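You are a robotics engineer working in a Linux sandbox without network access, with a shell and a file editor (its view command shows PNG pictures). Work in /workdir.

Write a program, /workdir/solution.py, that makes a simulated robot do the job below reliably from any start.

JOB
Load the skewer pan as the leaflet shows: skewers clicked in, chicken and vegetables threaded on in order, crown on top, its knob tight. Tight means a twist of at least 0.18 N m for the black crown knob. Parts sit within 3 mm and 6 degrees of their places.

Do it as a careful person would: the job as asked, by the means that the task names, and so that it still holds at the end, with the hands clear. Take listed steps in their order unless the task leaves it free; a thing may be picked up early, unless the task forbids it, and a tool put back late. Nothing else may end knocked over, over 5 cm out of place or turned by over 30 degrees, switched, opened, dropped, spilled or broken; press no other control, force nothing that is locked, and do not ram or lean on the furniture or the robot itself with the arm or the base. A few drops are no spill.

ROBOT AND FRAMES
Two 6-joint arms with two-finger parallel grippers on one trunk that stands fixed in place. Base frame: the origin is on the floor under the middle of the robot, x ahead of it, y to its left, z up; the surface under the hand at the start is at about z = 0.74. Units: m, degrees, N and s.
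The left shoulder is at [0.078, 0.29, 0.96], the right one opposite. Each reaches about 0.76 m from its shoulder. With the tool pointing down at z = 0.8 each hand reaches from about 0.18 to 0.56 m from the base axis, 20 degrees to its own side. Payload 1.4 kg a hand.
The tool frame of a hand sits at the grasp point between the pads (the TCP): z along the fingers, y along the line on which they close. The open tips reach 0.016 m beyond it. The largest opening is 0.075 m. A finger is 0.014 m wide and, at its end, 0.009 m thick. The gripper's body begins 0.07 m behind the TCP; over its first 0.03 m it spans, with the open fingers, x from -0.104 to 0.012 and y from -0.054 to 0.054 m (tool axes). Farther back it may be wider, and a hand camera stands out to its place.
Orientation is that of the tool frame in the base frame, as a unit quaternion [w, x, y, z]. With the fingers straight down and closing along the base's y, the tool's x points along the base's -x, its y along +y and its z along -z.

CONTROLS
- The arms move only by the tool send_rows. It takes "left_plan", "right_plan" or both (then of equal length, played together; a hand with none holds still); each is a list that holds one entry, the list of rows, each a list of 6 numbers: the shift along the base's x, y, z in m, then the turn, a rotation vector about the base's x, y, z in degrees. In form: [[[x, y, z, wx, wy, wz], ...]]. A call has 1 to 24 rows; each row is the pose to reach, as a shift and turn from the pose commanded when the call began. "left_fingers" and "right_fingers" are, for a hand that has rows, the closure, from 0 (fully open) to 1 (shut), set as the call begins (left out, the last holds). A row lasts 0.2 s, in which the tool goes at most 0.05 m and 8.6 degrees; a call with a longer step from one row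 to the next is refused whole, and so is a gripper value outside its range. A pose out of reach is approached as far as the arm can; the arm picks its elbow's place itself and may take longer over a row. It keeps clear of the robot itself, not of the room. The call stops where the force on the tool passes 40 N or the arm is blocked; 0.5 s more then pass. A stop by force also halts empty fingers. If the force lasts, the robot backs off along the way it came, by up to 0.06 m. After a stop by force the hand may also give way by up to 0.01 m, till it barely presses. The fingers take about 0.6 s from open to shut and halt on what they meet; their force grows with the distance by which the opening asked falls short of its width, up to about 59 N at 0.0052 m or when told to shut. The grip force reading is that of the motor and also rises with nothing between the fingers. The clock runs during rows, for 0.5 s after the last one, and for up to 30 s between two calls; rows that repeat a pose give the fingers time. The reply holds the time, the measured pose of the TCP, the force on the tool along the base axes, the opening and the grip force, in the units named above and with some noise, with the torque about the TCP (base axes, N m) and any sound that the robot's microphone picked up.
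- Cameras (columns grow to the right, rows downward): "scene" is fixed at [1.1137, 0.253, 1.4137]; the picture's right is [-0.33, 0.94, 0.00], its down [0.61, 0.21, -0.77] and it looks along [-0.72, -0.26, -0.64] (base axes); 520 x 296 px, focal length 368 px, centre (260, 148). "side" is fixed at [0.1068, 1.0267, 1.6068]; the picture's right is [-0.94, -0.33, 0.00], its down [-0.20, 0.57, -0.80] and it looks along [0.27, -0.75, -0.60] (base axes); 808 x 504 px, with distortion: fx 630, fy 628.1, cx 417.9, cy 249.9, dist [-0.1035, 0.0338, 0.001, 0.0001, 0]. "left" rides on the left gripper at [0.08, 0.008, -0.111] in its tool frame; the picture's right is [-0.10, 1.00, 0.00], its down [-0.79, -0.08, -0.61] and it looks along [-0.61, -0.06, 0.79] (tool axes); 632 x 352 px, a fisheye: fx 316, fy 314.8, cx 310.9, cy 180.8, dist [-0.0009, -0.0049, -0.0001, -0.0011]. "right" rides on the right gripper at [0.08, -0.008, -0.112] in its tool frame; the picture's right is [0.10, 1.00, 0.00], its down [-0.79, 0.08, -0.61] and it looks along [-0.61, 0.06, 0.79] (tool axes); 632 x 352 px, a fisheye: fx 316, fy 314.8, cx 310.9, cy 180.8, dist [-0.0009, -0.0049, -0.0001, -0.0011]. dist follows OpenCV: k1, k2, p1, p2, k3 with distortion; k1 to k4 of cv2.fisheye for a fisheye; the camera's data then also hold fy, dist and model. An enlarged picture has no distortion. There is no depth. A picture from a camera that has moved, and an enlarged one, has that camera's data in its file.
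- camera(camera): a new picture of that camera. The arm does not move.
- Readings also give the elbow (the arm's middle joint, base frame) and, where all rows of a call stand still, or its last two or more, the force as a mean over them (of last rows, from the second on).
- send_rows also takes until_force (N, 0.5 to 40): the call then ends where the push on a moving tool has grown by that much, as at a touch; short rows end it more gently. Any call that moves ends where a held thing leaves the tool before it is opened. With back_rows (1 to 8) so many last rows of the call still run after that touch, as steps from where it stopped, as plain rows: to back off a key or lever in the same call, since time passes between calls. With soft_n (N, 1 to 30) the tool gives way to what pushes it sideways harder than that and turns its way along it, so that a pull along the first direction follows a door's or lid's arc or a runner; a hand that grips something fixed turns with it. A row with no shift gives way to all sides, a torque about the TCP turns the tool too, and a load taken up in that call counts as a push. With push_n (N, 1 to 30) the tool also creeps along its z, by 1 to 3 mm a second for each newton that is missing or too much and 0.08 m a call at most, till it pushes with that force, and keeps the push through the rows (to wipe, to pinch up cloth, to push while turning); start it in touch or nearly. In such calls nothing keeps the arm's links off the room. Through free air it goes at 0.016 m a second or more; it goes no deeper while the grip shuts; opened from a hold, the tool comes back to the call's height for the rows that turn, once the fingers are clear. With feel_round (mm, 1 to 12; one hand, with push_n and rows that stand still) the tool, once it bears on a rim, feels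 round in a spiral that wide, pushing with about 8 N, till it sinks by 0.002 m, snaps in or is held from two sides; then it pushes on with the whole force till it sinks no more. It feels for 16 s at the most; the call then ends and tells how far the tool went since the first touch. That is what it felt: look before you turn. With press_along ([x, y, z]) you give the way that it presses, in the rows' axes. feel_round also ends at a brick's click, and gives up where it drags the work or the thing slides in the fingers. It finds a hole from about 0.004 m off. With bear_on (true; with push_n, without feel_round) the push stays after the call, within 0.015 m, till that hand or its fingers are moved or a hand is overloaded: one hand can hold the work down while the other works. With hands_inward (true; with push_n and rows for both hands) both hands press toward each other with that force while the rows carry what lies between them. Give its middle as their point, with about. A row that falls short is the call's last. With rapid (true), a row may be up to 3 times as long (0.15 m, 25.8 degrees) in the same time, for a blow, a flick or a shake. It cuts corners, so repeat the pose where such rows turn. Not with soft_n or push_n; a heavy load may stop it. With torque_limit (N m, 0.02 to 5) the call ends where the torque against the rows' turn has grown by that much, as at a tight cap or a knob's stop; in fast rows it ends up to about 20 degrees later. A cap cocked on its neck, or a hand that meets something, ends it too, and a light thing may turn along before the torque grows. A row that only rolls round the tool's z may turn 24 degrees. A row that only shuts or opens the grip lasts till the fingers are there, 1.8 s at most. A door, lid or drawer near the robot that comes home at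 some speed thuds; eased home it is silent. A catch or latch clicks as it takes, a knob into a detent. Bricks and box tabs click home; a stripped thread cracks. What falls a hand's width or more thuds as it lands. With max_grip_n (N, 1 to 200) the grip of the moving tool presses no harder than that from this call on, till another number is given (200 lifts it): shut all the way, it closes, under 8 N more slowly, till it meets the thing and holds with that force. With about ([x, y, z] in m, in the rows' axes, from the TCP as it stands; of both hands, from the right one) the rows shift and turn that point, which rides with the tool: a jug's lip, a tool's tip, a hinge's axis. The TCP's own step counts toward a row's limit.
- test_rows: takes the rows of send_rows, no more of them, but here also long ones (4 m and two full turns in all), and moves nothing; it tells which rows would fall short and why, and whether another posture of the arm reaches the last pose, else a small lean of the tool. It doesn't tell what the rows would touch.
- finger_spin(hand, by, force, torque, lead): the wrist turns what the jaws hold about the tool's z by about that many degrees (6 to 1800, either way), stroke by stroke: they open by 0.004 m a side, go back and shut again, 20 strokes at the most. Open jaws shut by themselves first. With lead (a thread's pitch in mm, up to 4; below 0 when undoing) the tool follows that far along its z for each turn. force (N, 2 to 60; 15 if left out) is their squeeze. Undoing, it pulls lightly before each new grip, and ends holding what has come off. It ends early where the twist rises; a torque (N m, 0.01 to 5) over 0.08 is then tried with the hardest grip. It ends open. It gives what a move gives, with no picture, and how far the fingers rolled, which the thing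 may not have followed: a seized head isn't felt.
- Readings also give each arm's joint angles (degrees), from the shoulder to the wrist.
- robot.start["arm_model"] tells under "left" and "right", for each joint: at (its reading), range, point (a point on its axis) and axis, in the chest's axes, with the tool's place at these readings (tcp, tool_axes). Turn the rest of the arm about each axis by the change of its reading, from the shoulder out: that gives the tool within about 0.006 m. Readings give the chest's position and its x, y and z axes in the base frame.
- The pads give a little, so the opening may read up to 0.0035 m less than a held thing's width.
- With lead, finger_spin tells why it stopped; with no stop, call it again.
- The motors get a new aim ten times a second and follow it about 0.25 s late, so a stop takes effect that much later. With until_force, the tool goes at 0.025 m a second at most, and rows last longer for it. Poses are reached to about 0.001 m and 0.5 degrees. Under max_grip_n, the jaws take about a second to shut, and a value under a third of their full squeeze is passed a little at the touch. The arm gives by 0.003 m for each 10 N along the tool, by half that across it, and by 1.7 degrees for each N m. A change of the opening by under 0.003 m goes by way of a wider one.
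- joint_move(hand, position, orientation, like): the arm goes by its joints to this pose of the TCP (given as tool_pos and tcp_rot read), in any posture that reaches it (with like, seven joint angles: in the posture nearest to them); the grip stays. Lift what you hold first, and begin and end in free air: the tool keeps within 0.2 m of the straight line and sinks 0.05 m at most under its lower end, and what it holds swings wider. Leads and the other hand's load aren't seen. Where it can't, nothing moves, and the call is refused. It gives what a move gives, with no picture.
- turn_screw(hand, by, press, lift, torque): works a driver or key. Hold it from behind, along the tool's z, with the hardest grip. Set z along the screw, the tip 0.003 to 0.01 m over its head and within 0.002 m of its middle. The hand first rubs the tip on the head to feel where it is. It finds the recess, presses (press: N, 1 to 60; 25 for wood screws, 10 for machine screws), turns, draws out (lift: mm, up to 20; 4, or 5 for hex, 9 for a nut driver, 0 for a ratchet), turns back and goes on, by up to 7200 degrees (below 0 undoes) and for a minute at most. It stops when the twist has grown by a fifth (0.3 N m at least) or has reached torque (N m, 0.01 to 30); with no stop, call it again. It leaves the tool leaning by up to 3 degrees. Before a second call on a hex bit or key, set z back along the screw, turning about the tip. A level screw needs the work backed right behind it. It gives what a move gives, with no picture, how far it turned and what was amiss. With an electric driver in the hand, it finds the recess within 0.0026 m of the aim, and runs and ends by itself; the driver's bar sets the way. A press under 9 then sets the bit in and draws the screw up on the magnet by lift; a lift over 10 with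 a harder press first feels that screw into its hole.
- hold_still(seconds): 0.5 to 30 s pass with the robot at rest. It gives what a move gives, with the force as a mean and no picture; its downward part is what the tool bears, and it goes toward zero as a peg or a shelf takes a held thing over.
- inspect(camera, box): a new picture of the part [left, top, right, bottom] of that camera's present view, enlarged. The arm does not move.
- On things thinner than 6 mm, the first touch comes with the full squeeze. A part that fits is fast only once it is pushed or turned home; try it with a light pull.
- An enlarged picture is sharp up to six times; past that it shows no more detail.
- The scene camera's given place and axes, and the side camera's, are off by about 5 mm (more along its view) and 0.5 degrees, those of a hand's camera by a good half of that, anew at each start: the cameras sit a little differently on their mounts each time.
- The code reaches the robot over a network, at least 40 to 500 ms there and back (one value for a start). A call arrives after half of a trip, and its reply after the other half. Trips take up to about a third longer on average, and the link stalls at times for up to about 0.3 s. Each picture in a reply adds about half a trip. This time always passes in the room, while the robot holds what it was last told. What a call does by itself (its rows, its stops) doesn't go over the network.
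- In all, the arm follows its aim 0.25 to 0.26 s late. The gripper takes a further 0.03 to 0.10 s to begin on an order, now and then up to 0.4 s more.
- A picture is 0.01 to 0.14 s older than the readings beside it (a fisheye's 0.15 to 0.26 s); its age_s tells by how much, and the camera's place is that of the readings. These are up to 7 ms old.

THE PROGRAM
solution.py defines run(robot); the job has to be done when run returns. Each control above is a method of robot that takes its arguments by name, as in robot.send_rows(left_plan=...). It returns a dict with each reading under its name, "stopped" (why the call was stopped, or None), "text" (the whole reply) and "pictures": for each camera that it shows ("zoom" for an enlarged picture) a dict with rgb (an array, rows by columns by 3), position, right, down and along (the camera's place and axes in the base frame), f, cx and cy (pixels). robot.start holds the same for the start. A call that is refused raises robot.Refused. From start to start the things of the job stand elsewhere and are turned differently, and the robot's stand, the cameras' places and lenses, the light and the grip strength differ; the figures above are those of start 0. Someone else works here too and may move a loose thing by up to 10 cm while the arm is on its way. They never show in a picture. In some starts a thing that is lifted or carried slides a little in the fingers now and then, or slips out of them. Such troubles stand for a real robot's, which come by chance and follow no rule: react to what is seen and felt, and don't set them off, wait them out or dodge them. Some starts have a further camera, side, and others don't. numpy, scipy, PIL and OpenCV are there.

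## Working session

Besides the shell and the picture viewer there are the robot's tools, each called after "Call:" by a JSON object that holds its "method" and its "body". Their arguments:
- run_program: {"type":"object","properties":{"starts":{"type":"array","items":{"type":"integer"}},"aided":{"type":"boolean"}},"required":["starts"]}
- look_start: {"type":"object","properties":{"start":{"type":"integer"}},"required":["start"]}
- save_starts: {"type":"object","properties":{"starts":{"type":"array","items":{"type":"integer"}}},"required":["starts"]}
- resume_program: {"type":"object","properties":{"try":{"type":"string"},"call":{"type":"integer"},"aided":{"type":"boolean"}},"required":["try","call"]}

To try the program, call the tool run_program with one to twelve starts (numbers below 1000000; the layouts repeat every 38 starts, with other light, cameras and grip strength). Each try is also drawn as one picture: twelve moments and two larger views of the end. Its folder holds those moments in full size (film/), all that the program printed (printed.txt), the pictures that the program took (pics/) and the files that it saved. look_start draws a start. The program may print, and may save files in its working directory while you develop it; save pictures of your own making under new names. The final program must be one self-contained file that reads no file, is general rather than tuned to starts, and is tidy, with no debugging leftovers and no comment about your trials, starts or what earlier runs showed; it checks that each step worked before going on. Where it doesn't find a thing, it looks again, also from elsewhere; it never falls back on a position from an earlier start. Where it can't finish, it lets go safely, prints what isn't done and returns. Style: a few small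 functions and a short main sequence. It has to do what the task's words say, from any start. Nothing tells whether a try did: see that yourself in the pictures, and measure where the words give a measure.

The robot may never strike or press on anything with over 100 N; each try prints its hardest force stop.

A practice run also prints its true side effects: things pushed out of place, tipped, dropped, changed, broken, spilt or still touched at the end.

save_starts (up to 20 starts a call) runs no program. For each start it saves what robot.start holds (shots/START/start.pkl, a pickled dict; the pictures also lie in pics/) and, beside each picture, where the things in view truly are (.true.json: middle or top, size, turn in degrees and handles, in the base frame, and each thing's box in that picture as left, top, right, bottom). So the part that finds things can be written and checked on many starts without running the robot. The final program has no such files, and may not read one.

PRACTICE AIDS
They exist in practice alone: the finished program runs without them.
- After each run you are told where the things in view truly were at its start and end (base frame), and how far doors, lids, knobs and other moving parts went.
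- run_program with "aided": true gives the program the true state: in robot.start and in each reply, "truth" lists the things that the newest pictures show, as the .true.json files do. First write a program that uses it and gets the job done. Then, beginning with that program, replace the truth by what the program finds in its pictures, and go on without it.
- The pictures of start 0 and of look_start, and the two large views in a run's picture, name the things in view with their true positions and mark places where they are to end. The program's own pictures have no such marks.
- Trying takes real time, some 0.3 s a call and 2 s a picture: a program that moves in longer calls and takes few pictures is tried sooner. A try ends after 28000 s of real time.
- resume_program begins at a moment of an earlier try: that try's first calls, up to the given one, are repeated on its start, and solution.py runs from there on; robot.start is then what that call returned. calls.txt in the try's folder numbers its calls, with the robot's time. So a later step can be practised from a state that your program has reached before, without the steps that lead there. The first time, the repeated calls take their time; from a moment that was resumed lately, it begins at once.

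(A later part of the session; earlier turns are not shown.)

```bash
cd /workdir && ls && grep "half\|stroke\|STOP\|  knob\|SOUND\|TROUB\|plan\|drag" runs/027_start2/log.txt | cut -c1-220 | tail -70
```

```text
dev.py
exp.py
exp2.py
exp3.py
exp4.py
exp_fr.py
food.pkl
g3.py
g4.py
g5.py
g6.py
k4.py
k5.py
kd.pkl
mk.sh
mont.py
old
old_arm.py
old_vis.py
p1.py
pics
runs
s1.py
s2.py
s3.py
s4.py
s5.py
s6.py
shots
solution.py
src
start0
sub.py
   SOUND 85 ['left hand out of reach, approached as far as the arm can: row 6 (row 6: joint 4 at its end (1 is at the shoulder); short by 0.011 m and 6.0 degrees)']
plan crown [(10, 83)]
plan deliver [(10, 54)]
plan knob [(10, 8)]
plan deliver [(9, 27)]
half 90
stroke 0 t 232.8 q [23.9 31.1 75.6 73.0 98.7 89.0] aim-q [-0.6 -1.7  2.3  0.9  1.4  1.1] T [0.29, -0.14, 0.1] F [8.6, 4.8, 2.9] gap 0.0307 head -63.11153515602292
  knob [ 0.9 -1.6  8.9] 10.277761561927885 pan -84.0 -85.28088886602195
stroke 1 t 256.0 q [23.6 31.3 75.7 72.9 99.0 89.1] aim-q [-0.5 -1.9  2.3  0.8  1.2  1.0] T [0.29, 0.02, 0.09] F [10.3, 4.9, 2.4] gap 0.0311 head -63.365849026483986
  knob [ 0.7 -1.1  9.0] 9.787458097908049 pan -84.0 -85.44350213395525
stroke 2 t 278.9 q [23.6 31.7 75.2 73.4 98.5 88.8] aim-q [-0.5 -2.4  3.0  0.2  1.7  1.3] T [0.5, -0.41, 0.14] F [9.4, 5.7, 1.1] gap 0.0309 head -63.018116639093705
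  knob [ 0.1 -1.7  8.2] 10.972207209176007 pan -84.0 -85.42411461500087
stroke 3 t 301.8 q [23.4 31.8 75.0 73.5 98.4 88.6] aim-q [-0.3 -2.2  2.9  0.1  1.7  1.5] T [0.5, -0.42, 0.13] F [7.0, 4.2, 1.5] gap 0.0306 head -63.012254410850026
  knob [-0.8 -2.0  8.0] 10.601092709189386 pan -84.0 -85.32981845948335
stroke 4 t 325.7 q [23.5 32.3 74.5 74.0 98.4 88.7] aim-q [-0.4 -2.2  2.7 -0.3  1.7  1.4] T [0.59, -0.39, 0.1] F [5.6, 2.8, -0.2] gap 0.0306 head -62.95996161461658
  knob [-0.1 -1.3  7.5] 8.877523875102149 pan -84.0 -85.48041689276414
stroke 5 t 349.7 q [23.5 31.8 75.2 73.2 98.6 88.6] aim-q [-0.5 -2.3  3.0  0.2  1.5  1.5] T [0.56, -0.44, 0.16] F [8.6, 5.0, 1.7] gap 0.031 head -62.92843504661354
  knob [-0.2 -1.8  7.0] 9.675005885805717 pan -84.0 -85.54259246556194
stroke 6 t 371.3 q [23.5 31.9 75.2 73.2 98.3 88.6] aim-q [-0.4 -2.3  2.9  0.1  1.8  1.5] T [0.51, -0.42, 0.13] F [9.5, 4.2, 1.7] gap 0.031 head -62.90847062558882
  knob [-1.8 -2.7  6.0] 9.023840777379407 pan -84.0 -85.39393209027165
stroke 7 t 392.5 q [23.4 32.6 74.2 74.1 98.4 88.5] aim-q [-0.2 -2.6  3.3 -0.7  1.7  1.7] T [0.6, -0.56, 0.09] F [8.6, 3.1, 2.3] gap 0.0306 head -62.839518879688576
  knob [-0.3 -2.0  5.5] 9.040678855951484 pan -84.0 -85.25706574984963
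stroke 8 t 414.9 q [23.6 31.7 75.6 72.8 98.6 88.4] aim-q [-0.4 -2.0  2.8  0.3  1.5  1.8] T [0.44, -0.39, 0.15] F [7.9, 4.0, 2.8] gap 0.0308 head -62.66041337466672
  knob [-0.5 -1.9  5.5] 9.455699862471434 pan -84.0 -85.27882431685221
stroke 9 t 436.6 q [23.5 31.9 75.5 72.9 98.4 88.7] aim-q [-0.3 -2.1  2.6  0.2  1.7  1.5] T [0.5, -0.4, 0.1] F [7.6, 4.4, 1.0] gap 0.0309 head -63.009848249521276
  knob [ 0.0 -1.8  4.8] 9.595281740100525 pan -84.0 -85.3163671344108
stroke 10 t 459.2 q [23.5 32.0 75.5 72.9 98.3 88.7] aim-q [-0.3 -2.3  3.0 -0.0  1.8  1.5] T [0.43, -0.38, 0.11] F [6.0, 4.9, 0.4] gap 0.0309 head -63.002906820456765
  knob [-0.9 -2.0  4.0] 9.45271559547446 pan -84.0 -85.38827158646822
stroke 11 t 480.3 q [23.4 32.4 75.0 73.2 98.2 88.1] aim-q [-0.3 -2.2  2.8 -0.2  1.9  2.0] T [0.54, -0.45, 0.17] F [8.3, 3.7, 2.1] gap 0.0309 head -62.468507435210356
  knob [-0.2 -1.5  3.7] 9.685227638905056 pan -84.0 -85.45168849612324
   SOUND 249 ['stopped in row 7 (right hand): the torque grew by the amount asked; the commanded pose is now the measured one']
STOP the right arm was stopped: stopped in row 7 (right hand): the torque grew by the amount asked; the commanded pose is now the measured one
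stroke 12 t 497.3 q [ 28.4  33.4  73.4  70.3  82.5 -57.7] aim-q [0.0 0.0 0.0 0.0 0.0 0.0] T [0.09, -0.45, -0.17] F [0.3, 1.0, 0.9] gap 0.0309 head 88.49230200377201
  knob [ 0.7 -1.4  3.8] 41.16152824234011 pan -84.0 -85.3105769814444
   SOUND 257 ['stopped in row 3 (right hand): the torque grew by the amount asked; the commanded pose is now the measured one']
STOP the right arm was stopped: stopped in row 3 (right hand): the torque grew by the amount asked; the commanded pose is now the measured one
stroke 13 t 506.6 q [ 28.8  32.6  75.4  72.8  81.2 -84.0] aim-q [0.0 0.0 0.0 0.0 0.0 0.0] T [0.11, -0.38, -0.4] F [1.2, 2.3, -0.2] gap 0.0309 head 114.92936877170996
  knob [ 0.7 -1.6  3.4] 38.14348897262893 pan -84.0 -85.37568051208747
   SOUND 265 ['stopped in row 3 (right hand): the torque grew by the amount asked; the commanded pose is now the measured one']
STOP the right arm was stopped: stopped in row 3 (right hand): the torque grew by the amount asked; the commanded pose is now the measured one
stroke 14 t 516.1 q [ 28.5  32.6  74.7  72.6  81.6 -78.7] aim-q [0.0 0.0 0.0 0.0 0.0 0.0] T [0.11, -0.28, -0.25] F [0.2, 1.2, 1.0] gap 0.031 head 109.4275737431578
  knob [ 0.6 -1.2  4.1] 32.36022178869694 pan -84.0 -85.3027069221903
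stroke 15 t 533.6 q [24.6 31.9 77.8 70.3 95.7 87.2] aim-q [-1.5 -2.3  1.3  1.9  4.4  2.9] T [0.03, 0.11, 0.5] F [8.2, 7.9, -0.5] gap 0.0222 head -60.4398534893705
  knob [-0.2 -0.5  2.5] 5.784023109501907 pan -88.0 -87.7634336347829
stroke 16 t 557.3 q [23.8 32.7 75.5 72.0 97.9 84.6] aim-q [-1.0 -2.8  3.2  0.3  2.3  5.3] T [0.22, -0.15, 0.78] F [7.5, 5.5, 0.7] gap 0.0315 head -58.50433555438824
  knob [ 0.1 -0.7  3.3] 58.768858597937985 pan -93.0 -87.7634336347829
stroke 17 t 580.5 q [23.8 32.7 75.5 71.9 98.7 83.9] aim-q [-1.0 -2.8  3.3  0.3  1.5  6.0] T [0.27, -0.11, 0.9] F [9.5, 4.8, 2.4] gap 0.0314 head -57.80310560932118
  knob [ 0.4 -1.6  2.8] 52.162426357728144 pan -97.0 -87.7634336347829
stroke 18 t 603.0 q [23.9 32.1 76.6 71.1 97.8 85.6] aim-q [-1.1 -2.1  2.3  0.9  2.4  4.3] T [0.19, -0.02, 0.67] F [6.2, 4.6, 2.0] gap 0.0312 head -59.467004897919146
  knob [ 0.4 -2.5  2.6] 47.37045320261711 pan -100.0 -87.7634336347829
stroke 19 t 626.5 q [23.9 32.5 76.0 71.7 97.5 86.1] aim-q [-1.1 -2.5  3.0  0.3  2.7  3.8] T [-0.02, 0.1, 0.6] F [9.7, 8.1, 1.9] gap 0.0304 head -59.92005416103541
  knob [ 0.6 -2.2  1.9] 43.37296406441716 pan -103.0 -87.7634336347829
stroke 20 t 650.8 q [23.9 32.3 76.3 71.5 97.4 86.4] aim-q [-1.1 -2.3  2.8  0.5  2.8  3.5] T [0.07, -0.25, 0.55] F [6.9, 5.8, 0.6] gap 0.0297 head -60.235470451374276
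  knob [ 0.5 -2.0  1.5] 40.13716180232946 pan -104.0 -87.7634336347829
stroke 21 t 674.3 q [23.9 32.3 76.4 71.4 97.9 86.4] aim-q [-1.1 -2.3  2.7  0.6  2.3  3.5] T [0.02, -0.16, 0.49] F [9.1, 6.5, 1.5] gap 0.0303 head -60.23394997408077
  knob [ 0.7 -1.9  1.3] 39.58976321921826 pan -106.0 -87.7634336347829
stroke 22 t 697.7 q [23.8 32.7 75.6 71.8 98.4 83.7] aim-q [-1.0 -2.7  3.4  0.1  1.8  6.2] T [0.1, -0.11, 0.9] F [10.8, 6.4, 1.8] gap 0.0312 head -57.60436675345924
  knob [-0.6 -2.7 -0.4] 31.509036612851443 pan -108.0 -87.7634336347829
   SOUND 353 ['stopped in row 22 (right hand): the held thing left the tool; the commanded pose is now the measured one']
STOP the right arm was stopped: stopped in row 22 (right hand): the held thing left the tool; the commanded pose is now the measured one
stroke 23 t 718.9 q [23.5 33.9 73.5 61.0 96.7 31.8] aim-q [0.0 0.0 0.0 0.0 0.0 0.0] T [-0.15, 0.11, -0.07] F [0.8, 1.3, -0.3] gap 0.0 head -6.7738623262885715
  knob [-2.2 -3.7 -1.2] 28.102545961594313 pan -109.0 -87.7634336347829
stroke 24 t 736.8 q [21.4 28.4 83.1 59.6 92.9 87.5] aim-q [ 1.4  1.6 -4.1 12.4  7.2  2.3] T [0.16, -0.09, 0.09] F [11.0, 9.6, -1.5] gap 0.0 head -64.30922917656059
  knob [-1.0 -4.2 -2.0] 2.055369959152903 pan -110.0 -87.7634336347829
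   SOUND 371 ['right hand out of reach, approached as far as the arm can: row 1 (row 1: joint 4 at its end (1 is at the shoulder); short by 0.004 m and 1.0 degrees)']
```

```bash
cd /workdir && cat exp.py && wc -l src/*.py
```

```text
def step(job,f,*a):
    for n in range(3):
        try: return f(job,*a)
        except Trouble as t:
            print('TROUBLE',t)
            if n==2: raise
            for A in job.left,job.right:
                if A.held and not grips(A,A.held): A.held=None
                rise(A,.97)
            survey(job)
def arc(A,seat,rot,a,b,step=7.):
    path=[];q=A.links()
    for t in np.linspace(a,b,int(abs(b-a)/step)+2)[1:]:
        q=A.solve(*holding(A,seat,spin(t)@rot),q,margin=0.)
        path.append(q)
    return path
def run(robot):
    robot=Spy(robot);job=Job(robot);A=job.right
    step(job,survey);step(job,draw_pan)
    step(job,put_crown)
    robot.camera(camera='scene');print(things(robot.last,'crown'))
    seat=lambda:job.pan()[0]+UP*(SHOULDER+HUB)
    rot=step(job,fetch,'knob',seat(),TABLE+.21)
    travel(A,*holding(A,seat()+UP*.04,rot));check(job,A,False)
    rot=upright(job,A,rot);rot=spin(bearing(seat()-A.base)-bearing(-rot[:,0]))@rot
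    h=max(h for h in (15,30,45,60,90) if all(A.solve(*holding(A,seat()+UP*.025,spin(t)@rot),A.middle) is not None for t in (-h,h)));print('half',h)
    for count,height in enumerate([.024]+[.018]*4):
        rot=upright(job,A,rot);A.go(*holding(A,seat()+UP*height,spin(h)@rot),step=.012);check(job,A);trace_hold(A,seat())
        if count and length(offset(A,seat())*FLAT)<.001: break
    A.go(*holding(A,seat()+UP*.009,spin(h)@rot),step=.004,free=False);check(job,A);trace_hold(A,seat())
    z=.0095;stops=0;t0=A.reply['clock']
    for n in range(40):
        try: A.follow(arc(A,seat()+UP*z,rot,h,-h),push=2.,free=False,torque_limit=(.25,.25,.4,1.,2.)[stops])
        except Trouble as t: print('STOP',t);stops+=1
        print('stroke',n,'t',A.reply['clock'],'q',A.q,'aim-q',A.aim-A.q,'T',A.reply['right_torque'],'F',A.reply['right_wrist_force'],'gap',A.gap,'head',bearing(-A.pose()[1][:,0]))
        held=A.held;let_go(A);A.held=held
        here=bearing(-A.pose()[1][:,0])-bearing(-rot[:,0])
        A.follow(arc(A,seat()+UP*z,rot,here,h))
        v=A.look(seat()+UP*.01,.06);p,r=A.pose()
        f=max((locate(v,knob_shape,seat()+UP*z,spin(a),[.0015,.0015,.0015,.3,.3,8]) for a in range(0,60,15)),key=lambda f:f[2]);trace('knob',v,knob_shape,*f)
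        sight_pan(A,A.look(),job.stacks,.002)
        robot.camera(camera='scene');print('  knob',(f[0]-seat())*1000,bearing(f[1][:,0])%60,'pan',pan_truth(robot.last)[1],A.state[17])
        if stops>4 or abs(pan_truth(robot.last)[1]-pan_truth(robot.start)[1])>25: break
        z=max(0,z-h/180*.001)
        A.grip(0,max_grip_n=30)
    A.held=None;rise(A,.96)
    park(A)
   71 src/a_base.py
  130 src/b_view.py
  201 src/c_arm.py
  145 src/d_shapes.py
   80 src/dbg.py
   75 src/e_find.py
  131 src/f_search.py
  178 src/g_plan.py
  177 src/h_move.py
   82 src/i_survey.py
  131 src/j_steps.py
 1401 total
```

```bash
cd /workdir && cat src/a_base.py src/b_view.py src/c_arm.py
```

```text
"""Loads the skewer pan: skewers, four layers of food, crown and knob."""
from copy import copy
from functools import lru_cache
from itertools import takewhile

import cv2
import numpy as np
from scipy.spatial import Delaunay
from scipy.spatial.transform import Rotation

UP = np.array([0.0, 0.0, 1.0])
FLAT = np.array([1.0, 1.0, 0.0])
TABLE = 0.74


class Trouble(Exception):
    """A step did not work."""


# ---------------------------------------------------------------- geometry

def turn(vector):
    """Rotation matrix of a rotation vector in radians."""
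    return cv2.Rodrigues(np.asarray(vector, float))[0]


def turn_of(matrix):
    """Rotation vector in radians of a rotation matrix."""
    return Rotation.from_matrix(matrix).as_rotvec()


def spin(degrees):
    """Rotation about the vertical."""
    return turn(UP * np.radians(degrees))


def length(vector):
    return np.linalg.norm(vector, axis=-1)


def unit(vector):
    return vector / (length(vector)[..., None] + 1e-12)


def bearing(vector):
    return np.degrees(np.arctan2(vector[1], vector[0]))


def towards(degrees):
    """Level unit vectors at these bearings."""
    angle = np.radians(degrees)
    return np.stack([np.cos(angle), np.sin(angle), 0 * angle], -1)


def at_height(point, height):
    return point * FLAT + height * UP


def attitude(heading, lean):
    """Tool axes with the fingers down, leaning towards the heading; the camera is behind them."""
    return spin(heading) @ turn([0, np.radians(180 - lean), 0])


def lean_of(rot):
    return np.degrees(np.arcsin(-rot[2, 0]))


def slopes_of(function, x, step=1e-5):
    """A function's value and its numerical Jacobian, the parameters along the last axis."""
    value = function(x)
    return value, np.stack([(function(x + step * way) - value) / step for way in np.eye(len(x))], -1)


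# ---------------------------------------------------------------- pictures

def sample(image, pixels):
    """Interpolated image values; zero outside."""
    flat = pixels.reshape(-1, 2).astype(np.float32)
    padded = np.resize(flat, (-(-len(flat) // 1024), 1024, 2))
    values = cv2.remap(image, padded, None, cv2.INTER_LINEAR)
    return values.reshape(-1, *image.shape[2:])[:len(flat)].reshape(*pixels.shape[:-1], *image.shape[2:])


class View:
    """A hand camera's picture. Its axes are the columns right, down and along."""

    def __init__(self, picture, pos, axes):
        self.rgb, self.pos, self.axes = np.asarray(picture["rgb"]), pos, axes
        self.f = np.array([picture["f"], picture.get("fy", picture["f"])])
        self.centre = np.array([picture["cx"], picture["cy"]]) - 0.5
        self.fisheye = [*picture["dist"][::-1], 1] if picture.get("model") == "fisheye" else None
        self.clear = np.pad(np.ones(np.array(self.rgb.shape[:2]) - 6, np.float32), 3)
        self.gradients = {}

    def project(self, local):
        if self.fisheye is None:
            return local[..., :2] / np.maximum(local[..., 2:], 1e-3) * self.f + self.centre
        angle = np.arctan2(length(local[..., :2]), local[..., 2])[..., None]
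        return unit(local[..., :2]) * angle * np.polyval(self.fisheye, angle ** 2) * self.f + self.centre

    def pixels(self, points):
        return self.project((points - self.pos) @ self.axes)

    def point(self, pixels, height):
        """Where the pixels' rays meet a level plane."""
        flat = (np.asarray(pixels, float) - self.centre) / self.f
        off = length(flat)[..., None] + 1e-9
        depth = 1 + 0 * off if self.fisheye is None else off / np.tan(off / np.polyval(self.fisheye, off ** 2))
        rays = unit(np.concatenate([flat, depth], -1)) @ self.axes.T
        return self.pos + rays * (height - self.pos[2]) / np.minimum(rays[..., 2:], -1e-3)

    def hide(self, corners):
        """Leave out the part of the picture that a convex body covers."""
        share = np.linspace(0, 1, 6)[:, None, None, None]
        pixels = self.pixels(corners * share + corners[:, None] * (1 - share)).reshape(-1, 2)
        cv2.fillConvexPoly(self.clear, cv2.convexHull(np.clip(pixels, -9999, 9999).astype(np.int32)), 0)

    def outline(self, edges):
        """Pixels and normals of edge samples, each a point and a tangent."""
        pixels = self.pixels(edges[..., 0, :])
        way = self.pixels(edges[..., 0, :] + 1e-4 * edges[..., 1, :]) - pixels
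        return pixels, unit(way[..., ::-1] * [1, -1])

    def contrast(self, pixels, normals, blur):
        """Between 0 and 1: how clearly the colour changes across each normal and not along the edge."""
        if blur not in self.gradients:
            soft = cv2.GaussianBlur(np.sqrt(self.rgb.astype(np.float32) * 128), (0, 0), blur)
            self.gradients[blur] = [cv2.Sobel(soft, -1, dx, 1 - dx) * np.float32(0.2 * np.hypot(blur, 1))
                                    for dx in (1, 0)]
        gx, gy = (sample(image, pixels) for image in self.gradients[blur])
        nx, ny = normals[..., :1].astype(np.float32), normals[..., 1:].astype(np.float32)
        across = np.maximum(length(gx * nx + gy * ny) - length(gy * nx - gx * ny), 0)
        return across / (across + 10) * sample(self.clear, pixels)

    def nearest_edges(self, pixels, normals, reach):
        """For each sample the distance along its normal to the best edge within reach, and a weight."""
        offsets = np.linspace(-reach, reach, 25)
        found = self.contrast(pixels[:, None] + offsets[:, None] * normals[:, None], normals[:, None],
                              max(0.8, round(reach / 5)))
        middle = found[:, 1:-1]
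        peaks = np.where((middle >= found[:, :-2]) & (middle > found[:, 2:]), middle, 0)
        rows, best = np.arange(len(pixels)), np.argmax(peaks * np.exp(-(offsets[1:-1] / reach) ** 2), 1)
        a, b, c = (found[rows, best + k] for k in range(3))
        offset = offsets[best + 1] + reach / 24 * np.clip((a - c) / np.minimum(a - 2 * b + c, -1e-6), -1, 1)
        return offset, np.clip(peaks[rows, best] / 0.3 - 0.3, 0, 1) * (sample(self.clear, pixels) > 0.5)


def fit(view, shape, place, mean, cov, detail=0.00025):
    """Kalman update of parameters by the edges of a shape.

    place(x) gives the shape's position and axes in the view's frame, shape(eye) its edge samples as seen from
    there, which are good to about detail. Returns the parameters, their covariance and the share of the visible outline that lies on edges.
    """
    def outline(x):
        pos, rot = place(x)
        edges = shape((view.pos - pos) @ rot)
        pixels, normals = view.outline(edges @ rot.T + [pos, 0 * pos])
        return pixels, normals, slopes_of(lambda y: view.pixels(edges[:, 0] @ place(y)[1].T + place(y)[0]), x)[1]

    x, prior = mean, np.linalg.inv(cov)
    pixels, normals, slopes = outline(x)
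    grain = max(0.6, detail * view.f[0] / length(place(x)[0] - view.pos))
    seen = sample(view.clear, pixels) > 0.5
    if seen.sum() < 12:
        return mean, cov, 0.0
    shift = slopes[seen].mean(0)
    spread = shift @ cov @ shift.T + np.eye(2)
    far = min(3 * np.sqrt(spread.max()), 60 * grain)
    grid = np.mgrid[-far:far:2.5 * grain, -far:far:2.5 * grain].reshape(2, -1).T
    odds = np.sum(grid @ np.linalg.inv(spread) * grid, 1)
    score = view.contrast(pixels + grid[odds < 12, None], normals, round(2.5 * grain)).mean(1)
    x = x + cov @ shift.T @ np.linalg.solve(spread, grid[odds < 12][np.argmax(score * (1 - 0.015 * odds[odds < 12]))])
    for reach in np.array([12, 9, 6, 4, 3, 3]) * grain:
        pixels, normals, slopes = outline(x)
        offset, weight = view.nearest_edges(pixels, normals, reach)
        slopes, step = np.einsum("nk,nkp->np", normals, slopes), 0 * x
        for _ in range(5):
            trust = weight / (1 + (4 * (offset - slopes @ step) / reach) ** 2) / (2 * grain) ** 2
            known = prior + slopes.T * trust @ slopes
            step = np.linalg.solve(known, slopes.T @ (trust * offset) + prior @ (mean - x))
        x = x + step
    hits = np.sum(weight * (np.abs(offset - slopes @ step) < 1.3 * grain))
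    return x, np.linalg.inv(known), hits / max(sample(view.clear, pixels).sum(), 25)


def ring(centre, radius, count, first=0.0, last=360.0):
    """Edge samples of a level arc."""
    out = towards(first + (last - first) * (np.arange(count) + 0.5) / count)
    return np.stack([centre + radius * out, np.cross(UP, out)], 1)


def line(first, last, count):
    first, last = np.array(first, float), np.array(last, float)
    share = (np.arange(count)[:, None] + 0.5) / count
    return np.stack([first + share * (last - first), 0 * share + unit(last - first)], 1)


def flanks(eye, axis, profile, count):
    """Edge samples of both sides of an upright rod or cone; profile is two pairs of radius and height."""
    side = unit(np.cross(UP, axis - eye))
    return np.vstack([line(*[axis + way * r * side + z * UP for r, z in profile], count) for way in (-1, 1)])


# ---------------------------------------------------------------- arms

JOINTS = [0, 1, 3, 4, 5, 6]
FRICTION = np.array([0.38, 1.35, 1.05, 1.2, 1.0, 0.8])
BACKLASH = np.array([0.18, 0.08, 0.05, 0.12, 0.17, 0.2])
STIFFNESS = np.radians([80, 80, 80, 10, 10, 10])
OPENING = 0.075


def finger(side, gap):
    """Corners of a finger in the tool frame, with a small margin."""
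    corners = np.array([[0.005, -0.001, 0.021], [-0.005, -0.001, 0.021], [0.005, 0.006, 0.021],
                        [0.012, -0.001, -0.07], [0.012, 0.03, -0.055], [-0.06, -0.001, -0.06],
                        [-0.06, 0.02, -0.06], [0.012, 0.03, -0.07]])
    return (corners + [0, gap / 2, 0]) * [1, side, 1]


def eased(path):
    """The path without its first point, with a long last step drawn out."""
    shares = [0.6, 0.9] if np.abs(path[-1] - path[-2]).max() > 2.5 else []
    return path[1:-1] + [path[-2] + share * (path[-1] - path[-2]) for share in shares] + path[-1:]


class Arm:
    """One arm, with what has been learnt about how its true pose differs from its readings.

    state: joint offsets (6), shift of the base (3), shift and turn of the camera on its mount (6), and the
    pan's x, y and turn, which is the landmark for all of these.
    """

    def __init__(self, robot, side):
        self.robot, self.side, self.heard, self.lean = robot, side, "", 0.0
        model, chest = robot.start["arm_model"][side], np.array(robot.start["chest position"])
        self.axes, self.points = unit(np.array(model["axis"])[JOINTS]), np.array(model["point"])[JOINTS] + chest
        self.zero, self.limits = np.array(model["at"])[JOINTS], np.array(model["range"])[JOINTS].T
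        self.zero_tool = np.array(model["tcp"]) + chest, Rotation.from_matrix(np.array(model["tool_axes"]).T).as_matrix()
        self.limits[0, 2] = 28
        self.base = self.points[0] * FLAT
        self.note(robot.start)
        self.aim, self.way, self.skew, self.opening = self.q.copy(), np.zeros(6), np.zeros(6), OPENING
        self.friction, self.doubt, self.held, self.grey = FRICTION.copy(), np.ones(6), None, np.ones(3)
        self.lens = picture = robot.start["pictures"][side]
        pos, rot, _ = self.forward(self.q)
        axes = Rotation.from_matrix(np.column_stack([picture[key] for key in ("right", "down", "along")]))
        self.mount = (np.array(picture["position"]) - pos) @ rot, rot.T @ axes.as_matrix()
        self.state = np.zeros(18)
        self.middle = self.solve(self.base * [1, 0.7, 0] + [0.32, 0, 0.92], attitude(0, 0))
        slopes = np.eye(18)
        slopes[6:9, :6] = -self.forward(self.middle)[2][:3] * np.pi / 180
        spread = [0.7, 1.2, 1.8, 2.5, 1.8, 2.5] + [0.004] * 3 + [0.002] * 3 + [0.006] * 3 + [0] * 3
        self.cov = slopes * np.square(spread) @ slopes.T
        self.first_cov = self.cov.copy()

    def note(self, reply):
        self.reply = reply
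        self.heard += " ".join(text for text in reply.get("text", "").split("\n") if text.startswith("heard"))
        self.q = np.array(reply[self.side + "_joint angles"])[JOINTS]
        self.gap = reply[self.side + "_finger_gap"]

    def expect_pan(self, pos, rot, doubt):
        self.state[15:], self.cov[15:], self.cov[:, 15:] = [*pos[:2], bearing(rot[:, 0])], 0, 0
        self.cov[15:, 15:] = np.diag([doubt, doubt, 1 + 100 * doubt]) ** 2

    def forward(self, q):
        """Tool position, tool axes and Jacobian at joint angles q, as the readings have them."""
        rot, shift, axes, points = np.eye(3), np.zeros(3), [], []
        for axis, point, angle in zip(self.axes, self.points, np.radians(q - self.zero)):
            axes.append(rot @ axis)
            points.append(rot @ point + shift)
            step = turn(axis * angle)
            shift, rot = shift + rot @ (point - step @ point), rot @ step
        pos = rot @ self.zero_tool[0] + shift
        return pos, rot @ self.zero_tool[1], np.hstack([np.cross(axes, pos - points), axes]).T

    def links(self):
        """Best guess of the true joint angles."""
        return self.q - BACKLASH * self.way + self.state[:6] + self.skew

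    def pose(self):
        pos, rot, _ = self.forward(self.links())
        return pos + self.state[6:9], rot

    def camera(self, state, q):
        pos, rot, _ = self.forward(q + state[:6])
        return pos + state[6:9] + rot @ (self.mount[0] + state[9:12]), rot @ turn(state[12:15]) @ self.mount[1]

    def solve(self, pos, rot, q=None, margin=6.0):
        """True joint angles for a pose, or None if it is out of reach."""
        q, limits = self.links() if q is None else q, self.limits + self.state[:6] + [[margin], [-margin]]
        for _ in range(16):
            at, axes, jacobian = self.forward(q)
            error = np.r_[pos - self.state[6:9] - at, turn_of(rot @ axes.T)]
            if np.abs(error).max() < 5e-5:
                return q
            step = np.degrees(np.linalg.solve(jacobian.T @ jacobian + 1e-6 * np.eye(6), jacobian.T @ error))
            q, last = np.clip(q + step * min(1, 25 / np.abs(step).max()), *limits), q
            if np.abs(q - last).max() < 0.02 * min(25, np.abs(step).max()):
                break
        return None

    def send(self, aims, **options):
        """Play joint aims as rows, split up as the limits of a row and a call require."""
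        rows, aims = [self.aim], list(aims)
        while aims:
            (p0, r0, _), (p1, r1, _) = self.forward(rows[-1]), self.forward(aims[0])
            if length(p1 - p0) > 0.049 or np.degrees(length(turn_of(r1 @ r0.T))) > 8.4:
                aims.insert(0, (rows[-1] + aims[0]) / 2)
            else:
                rows.append(aims.pop(0))
        for first in range(1, len(rows), 24):
            pos, rot, _ = self.forward(self.aim)
            poses = [self.forward(q) for q in rows[first:first + 24]]
            options[self.side + "_plan"] = [[[*(p - pos), *np.degrees(turn_of(r @ rot.T))] for p, r, _ in poses]]
            options[self.side + "_fingers"] = float(np.clip(1 - self.opening / OPENING, 0, 1))
            self.note(self.robot.send_rows(**options))
            self.aim = rows[first:first + 24][-1]
            if self.reply["stopped"]:
                self.resume()
                raise Trouble("the %s arm was stopped: %s" % (self.side, self.reply["stopped"]))
            if "out of reach" in self.reply["text"]:
                self.doubt = np.full(6, 30.0)

    def resume(self):
        """Take up control again after a move that the robot has steered or ended by itself."""
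        self.aim, self.doubt = self.q.copy(), np.full(6, 30.0)

    def lead(self, q):
        """How far each motor's aim must be ahead of its reading to keep it moving; more under a load."""
        load = 1 + np.array([0, 2.2, 0, 0, 0, 0]) * (length((self.forward(q)[0] - self.base) * FLAT) - 0.45)
        return self.friction * load * self.way

    def follow(self, path, push=0.0, free=True, **options):
        """Pass through true joint angles, pushing down with a force; a free move teaches the friction."""
        aims, at, aim, run = [], self.links(), self.aim, np.zeros(6)
        for q in path:
            moves = ((q - at) * self.way > 0.02) | (np.abs(q - at) > 0.12)
            way = np.where(moves, np.sign(q - at), self.way)
            run = run * (way == self.way) + np.abs(q - at) * moves
            self.way, at = way, np.where(moves, q, at)
            wanted = at - self.state[:6] - self.skew + BACKLASH * way + self.lead(q)
            aim = np.where(moves | (not free), wanted, aim)
            aims.append(aim - push * self.forward(q)[2][2] / STIFFNESS)
        before = self.q
        self.send(aims + aims[-1:], **options)
        if free:
            moved = (run > 0.5) & (np.abs(self.q - before) > 0.3) | (self.doubt > 5) & (run > 3)
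            miss = (self.aim - self.q - self.lead(self.q)) * moved
            gain = self.doubt / (self.doubt + 2)
            self.aim = self.aim - gain * miss
            self.friction += 0.12 * np.clip(miss * (1 - gain), -0.4, 0.4) * self.way
            self.doubt = self.doubt * (1 - gain * moved) + 0.06

    def swing(self, *stations):
        """Go through joint angles by the joints, slowing down at the end."""
        path = [self.links()]
        for q in stations:
            count = int(np.abs(q - path[-1]).max() / 6.5) + 1
            path += list(np.linspace(path[-1], q, count + 1)[1:])
        self.skew = np.zeros(6)
        self.follow(eased(path))

    def straight(self, pos, rot, step=0.035, start=None):
        """Joint angles along a straight line."""
        q = self.links() if start is None else start
        p0, r0, _ = self.forward(q)
        p0, swing, path = p0 + self.state[6:9], turn_of(rot @ r0.T), []
        count = int(max(length(pos - p0) / step, np.degrees(length(swing)) / 6.5)) + 1
        for share in np.arange(1, count + 1) / count:
            q = self.solve(p0 + (pos - p0) * share, turn(swing * share) @ r0, q, margin=0.0)
            if q is None:
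                raise Trouble("the %s arm does not reach %s" % (self.side, np.round(pos, 2)))
            path.append(q)
        return path

    def go(self, pos, rot, step=0.035, **options):
        self.follow(eased([self.links()] + self.straight(pos, rot, step)), **options)

    def grip(self, opening, **options):
        self.opening = opening
        self.send([self.aim], **options)

    def view(self, picture):
        view = View(picture, *self.camera(self.state, self.links() - self.state[:6]))
        pos, rot = self.pose()
        body = np.array([[x, y, z] for x in (-0.06, 0.014) for y in (-0.055, 0.055) for z in (-0.064, -0.1)])
        for corners in finger(1, self.gap), finger(-1, self.gap), body:
            view.hide(corners @ rot.T + pos)
        return view

    def look(self, point=None, radius=0.03):
        """A new picture; given a point, an enlarged one of what lies within radius of it."""
        if point is None:
            return self.view(self.robot.camera(camera=self.side)["pictures"][self.side])
        whole = self.view(self.lens)
        size = np.array(whole.rgb.shape[1::-1])
        half = np.clip(radius * whole.f[0] / length(point - whole.pos), 50, size[1] / 2)
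        middle = np.clip(whole.pixels(point), half, size - half)
        box = [int(value) for value in (*(middle - half), *(middle + half))]
        return self.view(self.robot.inspect(camera=self.side, box=box)["pictures"]["zoom"])
```

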